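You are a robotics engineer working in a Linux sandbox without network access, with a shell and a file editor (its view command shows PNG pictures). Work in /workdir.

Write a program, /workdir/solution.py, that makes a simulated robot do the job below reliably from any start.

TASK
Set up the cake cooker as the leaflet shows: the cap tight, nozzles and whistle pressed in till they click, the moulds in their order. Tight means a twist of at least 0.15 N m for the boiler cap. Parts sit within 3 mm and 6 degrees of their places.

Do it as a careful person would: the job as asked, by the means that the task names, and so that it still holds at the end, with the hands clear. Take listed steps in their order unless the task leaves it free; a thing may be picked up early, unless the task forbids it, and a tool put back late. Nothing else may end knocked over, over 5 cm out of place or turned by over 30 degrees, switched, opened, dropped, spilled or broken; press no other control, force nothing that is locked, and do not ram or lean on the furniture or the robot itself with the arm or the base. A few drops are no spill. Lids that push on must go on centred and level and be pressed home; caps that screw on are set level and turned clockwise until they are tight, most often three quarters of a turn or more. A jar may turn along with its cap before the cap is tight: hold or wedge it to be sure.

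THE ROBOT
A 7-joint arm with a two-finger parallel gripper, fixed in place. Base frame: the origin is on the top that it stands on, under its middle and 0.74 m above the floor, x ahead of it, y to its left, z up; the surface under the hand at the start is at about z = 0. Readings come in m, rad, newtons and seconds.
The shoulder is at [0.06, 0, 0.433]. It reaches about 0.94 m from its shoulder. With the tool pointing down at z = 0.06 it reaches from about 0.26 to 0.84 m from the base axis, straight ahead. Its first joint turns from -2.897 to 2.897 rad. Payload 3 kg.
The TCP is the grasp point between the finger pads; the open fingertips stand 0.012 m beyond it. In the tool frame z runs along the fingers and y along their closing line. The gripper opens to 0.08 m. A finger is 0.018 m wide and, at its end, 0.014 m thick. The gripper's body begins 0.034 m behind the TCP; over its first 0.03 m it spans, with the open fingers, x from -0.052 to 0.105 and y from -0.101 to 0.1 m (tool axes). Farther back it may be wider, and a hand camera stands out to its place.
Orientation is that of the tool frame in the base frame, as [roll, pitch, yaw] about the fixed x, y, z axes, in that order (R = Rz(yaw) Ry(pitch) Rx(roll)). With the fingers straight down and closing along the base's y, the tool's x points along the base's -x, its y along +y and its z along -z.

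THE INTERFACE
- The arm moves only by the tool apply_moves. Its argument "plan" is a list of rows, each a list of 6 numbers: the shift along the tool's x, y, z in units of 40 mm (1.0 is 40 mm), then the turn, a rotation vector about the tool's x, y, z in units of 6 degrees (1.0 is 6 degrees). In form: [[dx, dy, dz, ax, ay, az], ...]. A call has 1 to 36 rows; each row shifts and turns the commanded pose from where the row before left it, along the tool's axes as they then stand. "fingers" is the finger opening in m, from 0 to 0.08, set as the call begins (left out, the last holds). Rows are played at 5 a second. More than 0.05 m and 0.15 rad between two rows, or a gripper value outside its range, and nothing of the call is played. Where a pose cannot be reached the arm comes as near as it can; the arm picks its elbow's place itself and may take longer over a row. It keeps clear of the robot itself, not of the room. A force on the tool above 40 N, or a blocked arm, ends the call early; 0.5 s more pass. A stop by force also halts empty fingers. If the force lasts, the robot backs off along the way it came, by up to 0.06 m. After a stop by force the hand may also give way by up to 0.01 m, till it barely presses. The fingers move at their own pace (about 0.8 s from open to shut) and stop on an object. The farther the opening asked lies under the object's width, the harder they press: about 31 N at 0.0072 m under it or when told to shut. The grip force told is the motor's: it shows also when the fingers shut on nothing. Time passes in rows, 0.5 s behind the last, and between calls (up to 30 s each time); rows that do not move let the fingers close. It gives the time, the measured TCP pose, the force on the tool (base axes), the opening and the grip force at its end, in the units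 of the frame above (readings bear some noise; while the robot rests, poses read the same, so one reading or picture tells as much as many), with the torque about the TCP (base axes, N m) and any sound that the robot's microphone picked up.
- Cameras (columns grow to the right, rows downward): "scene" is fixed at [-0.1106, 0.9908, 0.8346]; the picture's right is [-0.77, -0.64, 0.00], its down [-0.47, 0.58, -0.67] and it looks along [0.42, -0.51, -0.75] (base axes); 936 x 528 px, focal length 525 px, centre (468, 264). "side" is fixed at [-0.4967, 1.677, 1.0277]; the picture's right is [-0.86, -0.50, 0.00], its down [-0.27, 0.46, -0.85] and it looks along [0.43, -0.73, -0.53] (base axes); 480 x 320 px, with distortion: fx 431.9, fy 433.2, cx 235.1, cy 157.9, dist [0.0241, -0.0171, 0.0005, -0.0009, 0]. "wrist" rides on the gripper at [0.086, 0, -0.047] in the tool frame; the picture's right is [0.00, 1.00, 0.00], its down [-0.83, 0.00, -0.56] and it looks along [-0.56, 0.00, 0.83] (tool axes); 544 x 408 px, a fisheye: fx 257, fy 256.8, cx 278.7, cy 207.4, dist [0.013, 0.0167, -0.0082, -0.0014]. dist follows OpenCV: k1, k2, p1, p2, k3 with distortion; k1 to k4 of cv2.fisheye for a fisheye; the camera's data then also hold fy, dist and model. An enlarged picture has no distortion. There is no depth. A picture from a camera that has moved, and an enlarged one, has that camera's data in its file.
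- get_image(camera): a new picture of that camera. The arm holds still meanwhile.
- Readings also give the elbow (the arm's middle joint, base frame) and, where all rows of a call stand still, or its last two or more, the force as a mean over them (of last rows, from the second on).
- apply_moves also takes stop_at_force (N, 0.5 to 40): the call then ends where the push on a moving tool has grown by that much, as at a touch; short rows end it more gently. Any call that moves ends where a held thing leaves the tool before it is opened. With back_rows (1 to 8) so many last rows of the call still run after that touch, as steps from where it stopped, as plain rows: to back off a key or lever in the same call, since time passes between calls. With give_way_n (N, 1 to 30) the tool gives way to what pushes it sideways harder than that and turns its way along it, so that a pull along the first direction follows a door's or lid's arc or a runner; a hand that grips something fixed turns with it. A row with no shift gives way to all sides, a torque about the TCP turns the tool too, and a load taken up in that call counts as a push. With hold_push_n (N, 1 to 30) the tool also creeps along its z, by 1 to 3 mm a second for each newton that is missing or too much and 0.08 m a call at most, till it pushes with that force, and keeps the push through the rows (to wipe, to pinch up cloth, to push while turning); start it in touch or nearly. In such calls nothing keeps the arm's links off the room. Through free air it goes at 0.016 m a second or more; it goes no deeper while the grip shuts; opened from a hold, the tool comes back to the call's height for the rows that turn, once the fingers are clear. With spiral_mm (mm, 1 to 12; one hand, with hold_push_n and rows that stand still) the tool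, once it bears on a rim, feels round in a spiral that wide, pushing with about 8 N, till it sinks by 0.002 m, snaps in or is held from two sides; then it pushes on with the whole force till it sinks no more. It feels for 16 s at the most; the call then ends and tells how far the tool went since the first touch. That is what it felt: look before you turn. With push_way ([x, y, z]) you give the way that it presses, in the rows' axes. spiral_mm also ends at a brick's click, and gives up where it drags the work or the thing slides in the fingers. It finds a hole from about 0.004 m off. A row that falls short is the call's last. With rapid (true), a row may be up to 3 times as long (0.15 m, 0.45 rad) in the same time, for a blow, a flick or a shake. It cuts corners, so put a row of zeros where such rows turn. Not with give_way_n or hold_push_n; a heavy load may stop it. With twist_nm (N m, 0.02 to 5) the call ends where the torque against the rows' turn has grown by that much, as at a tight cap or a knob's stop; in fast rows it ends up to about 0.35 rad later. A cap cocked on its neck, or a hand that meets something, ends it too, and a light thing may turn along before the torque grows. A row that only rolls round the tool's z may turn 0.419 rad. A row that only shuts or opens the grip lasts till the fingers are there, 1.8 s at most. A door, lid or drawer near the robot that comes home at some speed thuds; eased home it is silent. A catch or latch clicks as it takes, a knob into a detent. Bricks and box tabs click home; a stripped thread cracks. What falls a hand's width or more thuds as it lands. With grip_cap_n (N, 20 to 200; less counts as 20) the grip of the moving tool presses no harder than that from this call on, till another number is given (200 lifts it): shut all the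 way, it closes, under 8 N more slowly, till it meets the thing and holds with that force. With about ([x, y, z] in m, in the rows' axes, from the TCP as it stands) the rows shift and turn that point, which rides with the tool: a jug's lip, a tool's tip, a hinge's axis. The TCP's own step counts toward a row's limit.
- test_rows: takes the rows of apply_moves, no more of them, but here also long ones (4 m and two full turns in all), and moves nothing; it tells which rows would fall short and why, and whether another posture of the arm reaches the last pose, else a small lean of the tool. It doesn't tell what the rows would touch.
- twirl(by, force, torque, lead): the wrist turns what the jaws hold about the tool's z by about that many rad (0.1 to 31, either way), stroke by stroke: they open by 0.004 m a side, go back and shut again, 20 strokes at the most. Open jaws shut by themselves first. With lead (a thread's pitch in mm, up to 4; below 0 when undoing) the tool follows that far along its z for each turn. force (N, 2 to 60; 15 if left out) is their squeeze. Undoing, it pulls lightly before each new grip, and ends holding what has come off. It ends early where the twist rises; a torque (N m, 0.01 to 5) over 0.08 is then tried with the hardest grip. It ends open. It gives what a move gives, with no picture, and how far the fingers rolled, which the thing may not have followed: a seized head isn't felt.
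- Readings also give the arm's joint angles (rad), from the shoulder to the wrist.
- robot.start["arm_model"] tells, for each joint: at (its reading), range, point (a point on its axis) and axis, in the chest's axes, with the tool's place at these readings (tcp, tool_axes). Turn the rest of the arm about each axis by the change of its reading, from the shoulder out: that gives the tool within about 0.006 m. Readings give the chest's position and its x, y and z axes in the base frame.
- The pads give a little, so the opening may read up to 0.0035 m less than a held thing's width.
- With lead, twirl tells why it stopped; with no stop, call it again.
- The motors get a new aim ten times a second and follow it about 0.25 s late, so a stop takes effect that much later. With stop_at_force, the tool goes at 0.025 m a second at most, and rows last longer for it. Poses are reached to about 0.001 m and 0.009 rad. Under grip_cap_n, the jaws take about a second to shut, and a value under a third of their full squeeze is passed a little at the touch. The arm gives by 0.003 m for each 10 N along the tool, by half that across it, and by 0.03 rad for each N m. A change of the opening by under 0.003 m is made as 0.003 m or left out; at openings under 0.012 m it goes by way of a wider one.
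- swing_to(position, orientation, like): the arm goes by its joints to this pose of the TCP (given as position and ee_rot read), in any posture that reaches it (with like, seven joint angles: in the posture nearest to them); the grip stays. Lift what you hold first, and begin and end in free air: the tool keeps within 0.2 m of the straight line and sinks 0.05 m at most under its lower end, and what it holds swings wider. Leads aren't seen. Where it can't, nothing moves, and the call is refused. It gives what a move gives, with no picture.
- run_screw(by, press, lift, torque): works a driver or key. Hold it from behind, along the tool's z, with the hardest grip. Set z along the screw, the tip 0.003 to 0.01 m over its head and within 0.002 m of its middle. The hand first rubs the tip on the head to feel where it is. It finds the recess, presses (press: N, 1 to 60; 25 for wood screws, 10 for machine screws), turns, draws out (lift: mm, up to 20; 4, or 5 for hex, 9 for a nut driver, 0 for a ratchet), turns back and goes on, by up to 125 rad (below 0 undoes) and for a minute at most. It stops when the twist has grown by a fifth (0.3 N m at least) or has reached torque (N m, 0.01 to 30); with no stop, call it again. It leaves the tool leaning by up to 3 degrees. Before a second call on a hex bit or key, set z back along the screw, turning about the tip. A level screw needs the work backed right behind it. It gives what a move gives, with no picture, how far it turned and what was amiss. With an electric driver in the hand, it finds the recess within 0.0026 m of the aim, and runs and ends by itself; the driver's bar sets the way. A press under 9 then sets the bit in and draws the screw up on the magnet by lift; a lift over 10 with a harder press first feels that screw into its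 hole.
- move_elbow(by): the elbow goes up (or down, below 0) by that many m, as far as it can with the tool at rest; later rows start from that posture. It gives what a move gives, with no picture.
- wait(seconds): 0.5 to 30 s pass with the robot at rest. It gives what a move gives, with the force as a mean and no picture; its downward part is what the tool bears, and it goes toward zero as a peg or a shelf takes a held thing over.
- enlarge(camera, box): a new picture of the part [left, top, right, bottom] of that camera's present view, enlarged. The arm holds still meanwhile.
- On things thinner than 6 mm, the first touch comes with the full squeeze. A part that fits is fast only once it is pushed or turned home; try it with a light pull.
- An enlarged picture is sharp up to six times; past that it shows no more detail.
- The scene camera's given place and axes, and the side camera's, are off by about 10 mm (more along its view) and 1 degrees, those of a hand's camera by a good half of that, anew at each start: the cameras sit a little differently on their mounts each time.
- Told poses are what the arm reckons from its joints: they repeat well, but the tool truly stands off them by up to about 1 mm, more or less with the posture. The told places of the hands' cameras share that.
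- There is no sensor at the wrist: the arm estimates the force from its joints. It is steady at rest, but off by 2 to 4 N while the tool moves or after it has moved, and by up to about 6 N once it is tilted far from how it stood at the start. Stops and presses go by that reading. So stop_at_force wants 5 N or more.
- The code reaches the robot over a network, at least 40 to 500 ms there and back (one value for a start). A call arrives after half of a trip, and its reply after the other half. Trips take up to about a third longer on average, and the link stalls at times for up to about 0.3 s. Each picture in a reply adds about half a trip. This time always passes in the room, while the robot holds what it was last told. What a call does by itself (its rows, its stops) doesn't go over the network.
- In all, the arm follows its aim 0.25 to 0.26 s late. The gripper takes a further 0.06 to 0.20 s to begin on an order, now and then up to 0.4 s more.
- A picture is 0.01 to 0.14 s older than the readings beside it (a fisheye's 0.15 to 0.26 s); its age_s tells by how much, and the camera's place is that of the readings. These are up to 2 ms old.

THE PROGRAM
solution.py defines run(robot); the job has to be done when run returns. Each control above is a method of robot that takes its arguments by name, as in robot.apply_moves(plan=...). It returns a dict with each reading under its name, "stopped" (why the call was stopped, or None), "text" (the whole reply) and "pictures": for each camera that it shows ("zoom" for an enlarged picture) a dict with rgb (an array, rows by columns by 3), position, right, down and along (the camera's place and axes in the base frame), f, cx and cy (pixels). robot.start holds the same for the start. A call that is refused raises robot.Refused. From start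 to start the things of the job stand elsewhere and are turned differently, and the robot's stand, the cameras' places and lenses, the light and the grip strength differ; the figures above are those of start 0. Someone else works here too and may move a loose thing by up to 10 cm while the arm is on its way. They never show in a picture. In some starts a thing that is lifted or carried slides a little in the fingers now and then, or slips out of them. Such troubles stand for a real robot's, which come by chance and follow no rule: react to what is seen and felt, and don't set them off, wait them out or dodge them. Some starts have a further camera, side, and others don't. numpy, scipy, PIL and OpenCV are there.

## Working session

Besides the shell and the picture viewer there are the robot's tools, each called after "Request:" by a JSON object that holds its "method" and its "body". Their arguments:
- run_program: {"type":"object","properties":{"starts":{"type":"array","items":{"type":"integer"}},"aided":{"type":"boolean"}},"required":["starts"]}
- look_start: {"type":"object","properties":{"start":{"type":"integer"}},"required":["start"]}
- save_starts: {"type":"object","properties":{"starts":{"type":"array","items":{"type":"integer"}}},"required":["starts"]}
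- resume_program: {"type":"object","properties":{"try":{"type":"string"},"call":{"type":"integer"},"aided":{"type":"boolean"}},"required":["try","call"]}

Start 0 reads:
t: 0.0
position: [0.0087, 0.5401, 0.3271]
ee_rot: [3.141, 0.0, -3.142]
wrist_force: [0.0, 0.0, 0.0]
torque: [0.0, 0.0, 0.0]
gripper_width: 0.0801
grip_force: 0.1
joint angles: [1.845, 0.117, -0.182, 2.211, 0.03, 0.815, 1.646]
elbow: [0.0421, 0.117, 0.7371]
chest position: [0.0001, -0.0001, 0.4329]
chest axes: [[1.0, -0.0004, 0.0], [0.0004, 1.0, 0.0], [0.0, 0.0, 1.0]]
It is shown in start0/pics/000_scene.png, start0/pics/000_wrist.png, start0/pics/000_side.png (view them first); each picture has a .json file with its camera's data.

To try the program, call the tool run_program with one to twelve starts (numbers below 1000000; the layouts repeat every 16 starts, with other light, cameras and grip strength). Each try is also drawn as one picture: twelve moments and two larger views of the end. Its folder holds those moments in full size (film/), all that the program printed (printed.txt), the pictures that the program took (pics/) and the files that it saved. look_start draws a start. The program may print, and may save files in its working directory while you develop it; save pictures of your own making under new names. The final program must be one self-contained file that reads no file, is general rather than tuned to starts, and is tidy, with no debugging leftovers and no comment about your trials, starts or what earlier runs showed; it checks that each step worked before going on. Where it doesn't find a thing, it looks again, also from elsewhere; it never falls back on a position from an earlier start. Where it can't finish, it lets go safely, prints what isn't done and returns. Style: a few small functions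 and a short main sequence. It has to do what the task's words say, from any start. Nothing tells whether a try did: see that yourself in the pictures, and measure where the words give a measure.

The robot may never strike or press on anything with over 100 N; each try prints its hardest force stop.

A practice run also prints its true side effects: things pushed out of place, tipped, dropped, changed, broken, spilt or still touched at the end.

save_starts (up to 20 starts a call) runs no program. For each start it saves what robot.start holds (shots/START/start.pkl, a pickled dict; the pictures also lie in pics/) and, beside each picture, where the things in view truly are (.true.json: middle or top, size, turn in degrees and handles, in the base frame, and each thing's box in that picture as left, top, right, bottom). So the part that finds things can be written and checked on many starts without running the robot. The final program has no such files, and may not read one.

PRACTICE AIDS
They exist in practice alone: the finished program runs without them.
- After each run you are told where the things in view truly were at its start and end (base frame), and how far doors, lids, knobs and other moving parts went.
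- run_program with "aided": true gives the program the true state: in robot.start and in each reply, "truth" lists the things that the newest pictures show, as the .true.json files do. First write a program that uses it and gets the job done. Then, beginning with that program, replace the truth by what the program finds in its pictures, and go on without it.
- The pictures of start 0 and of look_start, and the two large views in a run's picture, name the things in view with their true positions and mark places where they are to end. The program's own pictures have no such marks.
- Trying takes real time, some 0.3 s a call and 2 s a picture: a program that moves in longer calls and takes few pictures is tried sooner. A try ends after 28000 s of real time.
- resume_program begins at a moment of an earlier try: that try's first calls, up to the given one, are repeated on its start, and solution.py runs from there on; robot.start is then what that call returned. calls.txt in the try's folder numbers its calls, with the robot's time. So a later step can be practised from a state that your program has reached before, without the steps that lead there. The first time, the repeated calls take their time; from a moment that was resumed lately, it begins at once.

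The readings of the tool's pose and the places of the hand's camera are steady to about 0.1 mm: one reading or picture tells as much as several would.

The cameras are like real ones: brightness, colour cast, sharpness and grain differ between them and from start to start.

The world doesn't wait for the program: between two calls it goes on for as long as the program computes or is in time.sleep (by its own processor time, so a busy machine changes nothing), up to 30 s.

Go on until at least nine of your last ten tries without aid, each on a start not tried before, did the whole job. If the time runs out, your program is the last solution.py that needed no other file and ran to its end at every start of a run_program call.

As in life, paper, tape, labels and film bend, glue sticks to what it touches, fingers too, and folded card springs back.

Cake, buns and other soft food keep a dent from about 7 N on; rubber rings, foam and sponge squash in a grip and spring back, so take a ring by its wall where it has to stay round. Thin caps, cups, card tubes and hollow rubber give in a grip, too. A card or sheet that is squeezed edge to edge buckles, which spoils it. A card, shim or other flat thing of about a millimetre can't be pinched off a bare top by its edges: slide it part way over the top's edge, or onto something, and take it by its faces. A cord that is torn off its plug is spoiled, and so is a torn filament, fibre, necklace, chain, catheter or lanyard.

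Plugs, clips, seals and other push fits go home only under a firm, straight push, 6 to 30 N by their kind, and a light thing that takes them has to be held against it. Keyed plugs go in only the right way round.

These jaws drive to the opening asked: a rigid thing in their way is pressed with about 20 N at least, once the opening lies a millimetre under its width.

```bash
cd /workdir; ls -laR . | head -50; cat start0/pics/*.json; nproc; free -g; python3 -c "import cv2, scipy, numpy; print(cv2.__version__, scipy.__version__, numpy.__version__)"; pip list 2>/dev/null
```

```text
.:
total 16
drwxr-xr-x  4 agent agent 4096 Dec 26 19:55 .
drwxr-xr-x 22 root  root  4096 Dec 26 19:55 ..
drwxr-xr-x  2 agent agent 4096 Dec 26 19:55 pics
drwxr-xr-x  3 agent agent 4096 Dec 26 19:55 start0

./pics:
total 8
drwxr-xr-x 2 agent agent 4096 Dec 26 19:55 .
drwxr-xr-x 4 agent agent 4096 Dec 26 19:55 ..

./start0:
total 12
drwxr-xr-x 3 agent agent 4096 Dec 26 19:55 .
drwxr-xr-x 4 agent agent 4096 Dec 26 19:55 ..
drwxr-xr-x 2 agent agent 4096 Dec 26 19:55 pics

./start0/pics:
total 1432
drwxr-xr-x 2 agent agent   4096 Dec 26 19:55 .
drwxr-xr-x 3 agent agent   4096 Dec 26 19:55 ..
-rw-r--r-- 1 agent agent    197 Jan  1  1970 000_scene.json
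-rw-r--r-- 1 agent agent 854404 Jan  1  1970 000_scene.png
-rw-r--r-- 1 agent agent    277 Jan  1  1970 000_side.json
-rw-r--r-- 1 agent agent 242936 Jan  1  1970 000_side.png
-rw-r--r-- 1 agent agent    271 Jan  1  1970 000_wrist.json
-rw-r--r-- 1 agent agent 343496 Jan  1  1970 000_wrist.png
{"position": [-0.1106, 0.9908, 0.8346], "right": [-0.772, -0.6356, 0.0], "down": [-0.4741, 0.5759, -0.666], "along": [0.4233, -0.5142, -0.746], "f": 525.0, "cx": 468.0, "cy": 264.0, "age_s": 0.108}{"position": [-0.4967, 1.677, 1.0277], "right": [-0.8639, -0.5036, 0.0], "down": [-0.2678, 0.4593, -0.847], "along": [0.4266, -0.7317, -0.5316], "f": 431.9, "cx": 235.1, "cy": 157.9, "fy": 433.2, "dist": [0.0241, -0.0171, 0.0005, -0.0009, 0], "model": "radial", "age_s": 0.124}{"position": [-0.0768, 0.5402, 0.3736], "right": [0.0008, 1.0, 0.0004], "down": [0.8265, -0.0009, 0.563], "along": [0.563, -0.0001, -0.8265], "f": 257.0, "cx": 278.7, "cy": 207.4, "fy": 256.8, "dist": [0.013, 0.0167, -0.0082, -0.0014], "model": "fisheye", "age_s": 0.176}2
               total        used        free      shared  buff/cache   available
Mem:               3           0           3           0           0           3
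Swap:              0           0           0
4.12.0 1.16.1 2.3.5
```

View /workdir/start0/pics/000_scene.png

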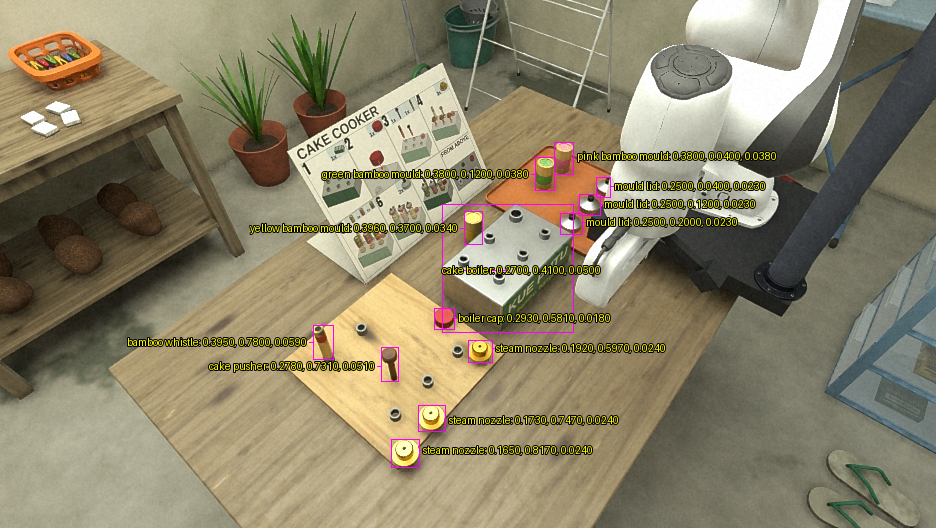

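View /workdir/start0/pics/000_wrist.png

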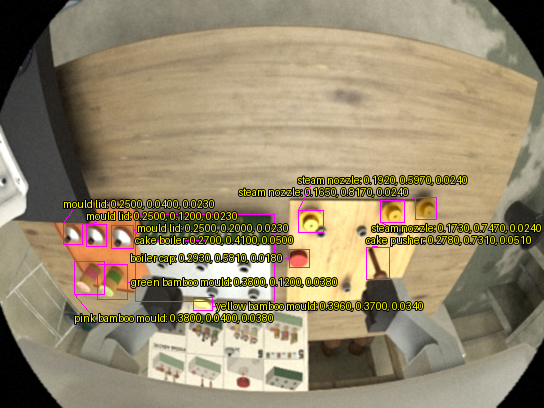

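View /workdir/start0/pics/000_side.png

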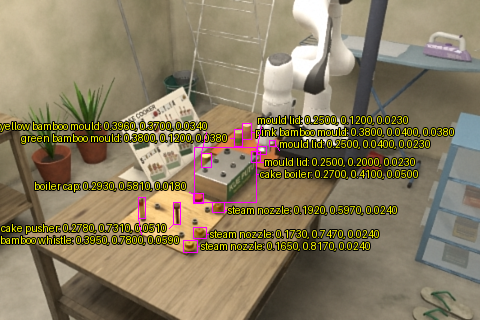

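Request:
{"method": "save_starts", "body": {"starts": [0,1,2,3,4,5,6,7,8,9,10,11,12,13,14,15]}}

```text
shots/0: start.pkl, pics/000_scene.true.json, pics/000_wrist.true.json, pics/000_side.true.json
shots/1: start.pkl, pics/000_scene.true.json, pics/000_wrist.true.json, pics/000_side.true.json
shots/2: start.pkl, pics/000_scene.true.json, pics/000_wrist.true.json, pics/000_side.true.json
shots/3: start.pkl, pics/000_scene.true.json, pics/000_wrist.true.json, pics/000_side.true.json
shots/4: start.pkl, pics/000_scene.true.json, pics/000_wrist.true.json, pics/000_side.true.json
shots/5: start.pkl, pics/000_scene.true.json, pics/000_wrist.true.json, pics/000_side.true.json
shots/6: start.pkl, pics/000_scene.true.json, pics/000_wrist.true.json, pics/000_side.true.json
shots/7: start.pkl, pics/000_scene.true.json, pics/000_wrist.true.json, pics/000_side.true.json
shots/8: start.pkl, pics/000_scene.true.json, pics/000_wrist.true.json, pics/000_side.true.json
shots/9: start.pkl, pics/000_scene.true.json, pics/000_wrist.true.json, pics/000_side.true.json
shots/10: start.pkl, pics/000_scene.true.json, pics/000_wrist.true.json, pics/000_side.true.json
shots/11: start.pkl, pics/000_scene.true.json, pics/000_wrist.true.json, pics/000_side.true.json
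shots/12: start.pkl, pics/000_scene.true.json, pics/000_wrist.true.json, pics/000_side.true.json
shots/13: start.pkl, pics/000_scene.true.json, pics/000_wrist.true.json, pics/000_side.true.json
shots/14: start.pkl, pics/000_scene.true.json, pics/000_wrist.true.json, pics/000_side.true.json
shots/15: start.pkl, pics/000_scene.true.json, pics/000_wrist.true.json, pics/000_side.true.json
```

```bash
cd /workdir; cat > solution.py <<'EOF'
def run(robot):
    print({k:v for k,v in robot.start.items() if k not in ('pictures',)})
    r = robot.enlarge(camera="scene", box=[280,55,500,290])
    print(r['text'])
    print({k:v for k,v in r['pictures']['zoom'].items() if k!='rgb'}, r['pictures']['zoom']['rgb'].shape)
    r = robot.enlarge(camera="scene", box=[280,110,400,220])
    r = robot.enlarge(camera="scene", box=[360,55,480,165])
    r = robot.enlarge(camera="scene", box=[310,180,430,290])
    r = robot.enlarge(camera="scene", box=[400,120,510,230])
    r = robot.enlarge(camera="scene", box=[430,190,590,340])
    r = robot.enlarge(camera="scene", box=[280,270,510,480])
    r = robot.enlarge(camera="scene", box=[480,130,630,260])
EOF
```

```text
(no output)
```

Request:
{"method": "run_program", "body": {"starts": [0], "aided": true}}

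```text
start 0: the program ran to its end; ended at 2 s after 8 calls; force stops 0; side effects: none; picture: runs/002_start0/film.png
truly, at the start (base frame, m): cake boiler middle [0.27, 0.41, 0.05], turned -90.0 degrees; green bamboo mould middle [0.38, 0.12, 0.038], turned -90.0 degrees; mould lid middle [0.25, 0.2, 0.023], turned -90.0 degrees; pink bamboo mould middle [0.38, 0.04, 0.038], turned -90.0 degrees; mould lid middle [0.25, 0.12, 0.023], turned -90.0 degrees; yellow bamboo mould middle [0.396, 0.37, 0.034], turned -117.0 degrees; mould lid middle [0.25, 0.04, 0.023], turned -90.0 degrees; cake pusher middle [0.278, 0.731, 0.051], turned -140.0 degrees; steam nozzle middle [0.165, 0.817, 0.024], turned 36.0 degrees; steam nozzle middle [0.173, 0.747, 0.024], turned -97.0 degrees; steam nozzle middle [0.192, 0.597, 0.024], turned -73.0 degrees; boiler cap middle [0.293, 0.581, 0.018], turned 7.0 degrees; bamboo whistle middle [0.395, 0.78, 0.059], turned -90.0 degrees
truly, at the end (base frame, m): cake boiler middle [0.27, 0.41, 0.05], turned -90.0 degrees; green bamboo mould middle [0.38, 0.12, 0.038], turned -90.0 degrees; mould lid middle [0.25, 0.2, 0.023], turned -90.0 degrees; pink bamboo mould middle [0.38, 0.04, 0.038], turned -90.0 degrees; mould lid middle [0.25, 0.12, 0.023], turned -90.0 degrees; yellow bamboo mould middle [0.396, 0.37, 0.034], turned -117.0 degrees; mould lid middle [0.25, 0.04, 0.023], turned -90.0 degrees; cake pusher middle [0.278, 0.731, 0.051], turned -140.0 degrees; steam nozzle middle [0.165, 0.817, 0.024], turned 36.0 degrees; steam nozzle middle [0.173, 0.747, 0.024], turned -97.0 degrees; steam nozzle middle [0.192, 0.597, 0.024], turned -73.0 degrees; boiler cap middle [0.293, 0.581, 0.018], turned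 7.0 degrees; bamboo whistle middle [0.395, 0.78, 0.059], turned -90.0 degrees
bamboo mould', 'centre': [0.38, 0.04, 0.038], 'size': [0.04, 0.04, 0.068], 'yaw': -90.0, 'tilt': 0, 'foot_top_z': [0.004, 0.072]}, {'name': 'mould lid', 'centre': [0.25, 0.12, 0.023], 'size': [0.048, 0.048, 0.037], 'yaw': -90.0, 'tilt': 0, 'foot_top_z': [0.004, 0.041]}, {'name': 'yellow bamboo mould', 'centre': [0.396, 0.37, 0.034], 'size': [0.04, 0.04, 0.068], 'yaw': -117.0, 'tilt': 0, 'foot_top_z': [0.0, 0.068]}, {'name': 'mould lid', 'centre': [0.25, 0.04, 0.023], 'size': [0.048, 0.048, 0.037], 'yaw': -90.0, 'tilt': 0, 'foot_top_z': [0.004, 0.041]}, {'name': 'cake pusher', 'centre': [0.278, 0.731, 0.051], 'size': [0.026, 0.026, 0.084], 'yaw': -140.0, 'tilt': 0, 'foot_top_z': [0.009, 0.093]}, {'name': 'steam nozzle', 'centre': [0.165, 0.817, 0.024], 'size': [0.044, 0.044, 0.03], 'yaw': 36.0, 'tilt': 0, 'foot_top_z': [0.009, 0.039]}, {'name': 'steam nozzle', 'centre': [0.173, 0.747, 0.024], 'size': [0.044, 0.044, 0.03], 'yaw': -97.0, 'tilt': 0, 'foot_top_z': [0.009, 0.039]}, {'name': 'steam nozzle', 'centre': [0.192, 0.597, 0.024], 'size': [0.044, 0.044, 0.03], 'yaw': -73.0, 'tilt': 0, 'foot_top_z': [0.009, 0.039]}, {'name': 'boiler cap', 'centre': [0.293, 0.581, 0.018], 'size': [0.037, 0.037, 0.018], 'yaw': 7.0, 'tilt': 0, 'foot_top_z': [0.009, 0.027]}, {'name': 'bamboo whistle', 'centre': [0.395, 0.78, 0.059], 'size': [0.018, 0.018, 0.1], 'yaw': -90.0, 'tilt': 0, 'foot_top_z': [0.009, 0.109]}], 'arm_model': {'at': [1.84551, 0.11764, -0.18134, 2.21116, 0.02915, 0.81455, 1.6455], 'range': [[-2.86234, 2.86234], [-1.72788, 1.72788], [-2.86234, 2.86234], [0.10472, 3.03687], [-2.86234, 2.86234], [-0.57596, 3.12414], [-3.64774, 2.07694]], 'point': [[0.06, 0.0, 0.0], [0.06, 0.0, 0.0], [0.0499, 0.0357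, 0.3139], [0.0424, 0.1173, 0.3043], [0.015, 0.4522, 0.1009], [0.015, 0.4522, 0.1009], [0.0084, 0.54, -0.0061]], 'axis': [[0.0, 0.0, 1.0], [-0.9625, -0.2712, 0.0], [-0.0318, 0.113, 0.9931], [-0.9953, -0.0944, -0.0212], [-0.0542, 0.7256, -0.686], [-0.9972, -0.0745, 0.0], [-0.0001, 0.0004, -1.0]], 'slides': [False, False, False, False, False, False, False], 'tcp': [0.0084, 0.54, -0.1061], 'tool_axes': [[-1.0, 0.0001, 0.0001], [0.0001, 1.0, 0.0004], [-0.0001, 0.0004, -1.0]]}}
2.25 times; it has an f, cx and cy of its own
{'position': array([-0.1106,  0.9908,  0.8346]), 'right': array([-0.772 , -0.6356,  0.    ]), 'down': array([-0.4741,  0.5759, -0.666 ]), 'along': array([ 0.4233, -0.5142, -0.746 ]), 'f': 1179.6, 'cx': 643.3, 'cy': 469.6, 'age_s': 0.109} (528, 936, 3)
```

```bash
cd /workdir; ls -R runs | head -60; cat runs/002_start0/printed.txt | head -c 5000; cat runs/002_start0/calls.txt; cat shots/0/pics/000_scene.true.json
```

```text
runs:
002_start0

runs/002_start0:
calls.txt
film
film.png
pics
printed.txt
solution.py

runs/002_start0/film:
00_0s.png
01_0s.png
02_0s.png
03_0s.png
04_0s.png
05_0s.png
06_2s.png
07_2s.png
08_2s.png
09_2s.png
10_2s.png
11_2s.png

runs/002_start0/pics:
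000_scene.json
000_scene.png
000_side.json
000_side.png
000_wrist.json
000_wrist.png
001_zoom.json
001_zoom.png
002_zoom.json
002_zoom.png
003_zoom.json
003_zoom.png
004_zoom.json
004_zoom.png
005_zoom.json
005_zoom.png
006_zoom.json
006_zoom.png
007_zoom.json
007_zoom.png
008_zoom.json
008_zoom.png
{'stopped': None, 'text': 't: 0.0\nposition: [0.0087, 0.5401, 0.3271]\nee_rot: [3.141, 0.0, -3.142]\nwrist_force: [0.0, 0.0, 0.0]\ntorque: [0.0, 0.0, 0.0]\ngripper_width: 0.0801\ngrip_force: 0.1\njoint angles: [1.845, 0.117, -0.182, 2.211, 0.03, 0.815, 1.646]\nelbow: [0.0421, 0.117, 0.7371]\nchest position: [0.0001, -0.0001, 0.4329]\nchest axes: [[1.0, -0.0004, 0.0], [0.0004, 1.0, 0.0], [0.0, 0.0, 1.0]]', 't': 0.0, 'position': [0.0087, 0.5401, 0.3271], 'ee_rot': [3.141, 0.0, -3.142], 'wrist_force': [0.0, 0.0, 0.0], 'torque': [0.0, 0.0, 0.0], 'gripper_width': 0.0801, 'grip_force': 0.1, 'joint angles': [1.845, 0.117, -0.182, 2.211, 0.03, 0.815, 1.646], 'elbow': [0.0421, 0.117, 0.7371], 'chest position': [0.0001, -0.0001, 0.4329], 'chest axes': [[1.0, -0.0004, 0.0], [0.0004, 1.0, 0.0], [0.0, 0.0, 1.0]], 'truth': [{'name': 'cake boiler', 'centre': [0.27, 0.41, 0.05], 'size': [0.24, 0.15, 0.099], 'yaw': -90.0, 'tilt': 0, 'foot_top_z': [0.0, 0.099]}, {'name': 'green bamboo mould', 'centre': [0.38, 0.12, 0.038], 'size': [0.04, 0.04, 0.068], 'yaw': -90.0, 'tilt': 0, 'foot_top_z': [0.004, 0.072]}, {'name': 'mould lid', 'centre': [0.25, 0.2, 0.023], 'size': [0.048, 0.048, 0.037], 'yaw': -90.0, 'tilt': 0, 'foot_top_z': [0.004, 0.041]}, {'name': 'pink bamboo mould', 'centre': [0.38, 0.04, 0.038], 'size': [0.04, 0.04, 0.068], 'yaw': -90.0, 'tilt': 0, 'foot_top_z': [0.004, 0.072]}, {'name': 'mould lid', 'centre': [0.25, 0.12, 0.023], 'size': [0.048, 0.048, 0.037], 'yaw': -90.0, 'tilt': 0,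 'foot_top_z': [0.004, 0.041]}, {'name': 'yellow bamboo mould', 'centre': [0.396, 0.37, 0.034], 'size': [0.04, 0.04, 0.068], 'yaw': -117.0, 'tilt': 0, 'foot_top_z': [0.0, 0.068]}, {'name': 'mould lid', 'centre': [0.25, 0.04, 0.023], 'size': [0.048, 0.048, 0.037], 'yaw': -90.0, 'tilt': 0, 'foot_top_z': [0.004, 0.041]}, {'name': 'cake pusher', 'centre': [0.278, 0.731, 0.051], 'size': [0.026, 0.026, 0.084], 'yaw': -140.0, 'tilt': 0, 'foot_top_z': [0.009, 0.093]}, {'name': 'steam nozzle', 'centre': [0.165, 0.817, 0.024], 'size': [0.044, 0.044, 0.03], 'yaw': 36.0, 'tilt': 0, 'foot_top_z': [0.009, 0.039]}, {'name': 'steam nozzle', 'centre': [0.173, 0.747, 0.024], 'size': [0.044, 0.044, 0.03], 'yaw': -97.0, 'tilt': 0, 'foot_top_z': [0.009, 0.039]}, {'name': 'steam nozzle', 'centre': [0.192, 0.597, 0.024], 'size': [0.044, 0.044, 0.03], 'yaw': -73.0, 'tilt': 0, 'foot_top_z': [0.009, 0.039]}, {'name': 'boiler cap', 'centre': [0.293, 0.581, 0.018], 'size': [0.037, 0.037, 0.018], 'yaw': 7.0, 'tilt': 0, 'foot_top_z': [0.009, 0.027]}, {'name': 'bamboo whistle', 'centre': [0.395, 0.78, 0.059], 'size': [0.018, 0.018, 0.1], 'yaw': -90.0, 'tilt': 0, 'foot_top_z': [0.009, 0.109]}], 'arm_model': {'at': [1.84551, 0.11764, -0.18134, 2.21116, 0.02915, 0.81455, 1.6455], 'range': [[-2.86234, 2.86234], [-1.72788, 1.72788], [-2.86234, 2.86234], [0.10472, 3.03687], [-2.86234, 2.86234], [-0.57596, 3.12414], [-3.64774, 2.07694]], 'point': [[0.06, 0.0, 0.0], [0.06, 0.0, 0.0], [0.0499, 0.0357, 0.3139], [0.0424, 0.1173, 0.3043], [0.015, 0.4522, 0.1009], [0.015, 0.4522, 0.1009], [0.0084, 0.54, -0.0061]], 'axis': [[0.0, 0.0, 1.0], [-0.9625, -0.2712, 0.0], [-0.0318, 0.113, 0.9931], [-0.9953, -0.0944, -0.0212], [-0.0542, 0.7256, -0.686], [-0.9972, -0.0745, 0.0], [-0.0001, 0.0004, -1.0]], 'slides': [False, False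, False, False, False, False, False], 'tcp': [0.0084, 0.54, -0.1061], 'tool_axes': [[-1.0, 0.0001, 0.0001], [0.0001, 1.0, 0.0004], [-0.0001, 0.0004, -1.0]]}}
2.25 times; it has an f, cx and cy of its own
{'position': array([-0.1106,  0.9908,  0.8346]), 'right': array([-0.772 , -0.6356,  0.    ]), 'down': array([-0.4741,  0.5759, -0.666 ]), 'along': array([ 0.4233, -0.5142, -0.746 ]), 'f': 1179.6, 'cx': 643.3, 'cy': 469.6, 'age_s': 0.109} (528, 936, 3)
1 0.1 s enlarge
2 0.3 s enlarge
3 0.5 s enlarge
4 0.7 s enlarge
5 0.9 s enlarge
6 1.1 s enlarge
7 1.3 s enlarge
8 1.5 s enlarge
{"time_s": 0.0, "things": [{"name": "cake boiler", "centre": [0.27, 0.41, 0.05], "size": [0.24, 0.15, 0.099], "yaw": -90.0, "tilt": 0, "foot_top_z": [0.0, 0.099], "box": [442, 204, 573, 332]}, {"name": "green bamboo mould", "centre": [0.38, 0.12, 0.038], "size": [0.04, 0.04, 0.068], "yaw": -90.0, "tilt": 0, "foot_top_z": [0.004, 0.072], "box": [535, 157, 554, 190]}, {"name": "mould lid", "centre": [0.25, 0.2, 0.023], "size": [0.048, 0.048, 0.037], "yaw": -90.0, "tilt": 0, "foot_top_z": [0.004, 0.041], "box": [560, 213, 582, 234]}, {"name": "pink bamboo mould", "centre": [0.38, 0.04, 0.038], "size": [0.04, 0.04, 0.068], "yaw": -90.0, "tilt": 0, "foot_top_z": [0.004, 0.072], "box": [554, 142, 573, 174]}, {"name": "mould lid", "centre": [0.25, 0.12, 0.023], "size": [0.048, 0.048, 0.037], "yaw": -90.0, "tilt": 0, "foot_top_z": [0.004, 0.041], "box": [579, 194, 600, 215]}, {"name": "yellow bamboo mould", "centre": [0.396, 0.37, 0.034], "size": [0.04, 0.04, 0.068], "yaw": -117.0, "tilt": 0, "foot_top_z": [0.0, 0.068], "box": [464, 211, 482, 244]}, {"name": "mould lid", "centre": [0.25, 0.04, 0.023], "size": [0.048, 0.048, 0.037], "yaw": -90.0, "tilt": 0, "foot_top_z": [0.004, 0.041], "box": [596, 177, 610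, 197]}, {"name": "cake pusher", "centre": [0.278, 0.731, 0.051], "size": [0.026, 0.026, 0.084], "yaw": -140.0, "tilt": 0, "foot_top_z": [0.009, 0.093], "box": [381, 347, 398, 381]}, {"name": "steam nozzle", "centre": [0.165, 0.817, 0.024], "size": [0.044, 0.044, 0.03], "yaw": 36.0, "tilt": 0, "foot_top_z": [0.009, 0.039], "box": [391, 439, 419, 467]}, {"name": "steam nozzle", "centre": [0.173, 0.747, 0.024], "size": [0.044, 0.044, 0.03], "yaw": -97.0, "tilt": 0, "foot_top_z": [0.009, 0.039], "box": [418, 405, 445, 431]}, {"name": "steam nozzle", "centre": [0.192, 0.597, 0.024], "size": [0.044, 0.044, 0.03], "yaw": -73.0, "tilt": 0, "foot_top_z": [0.009, 0.039], "box": [468, 340, 492, 362]}, {"name": "boiler cap", "centre": [0.293, 0.581, 0.018], "size": [0.037, 0.037, 0.018], "yaw": 7.0, "tilt": 0, "foot_top_z": [0.009, 0.027], "box": [434, 308, 454, 329]}, {"name": "bamboo whistle", "centre": [0.395, 0.78, 0.059], "size": [0.018, 0.018, 0.1], "yaw": -90.0, "tilt": 0, "foot_top_z": [0.009, 0.109], "box": [313, 325, 333, 359]}]}
```

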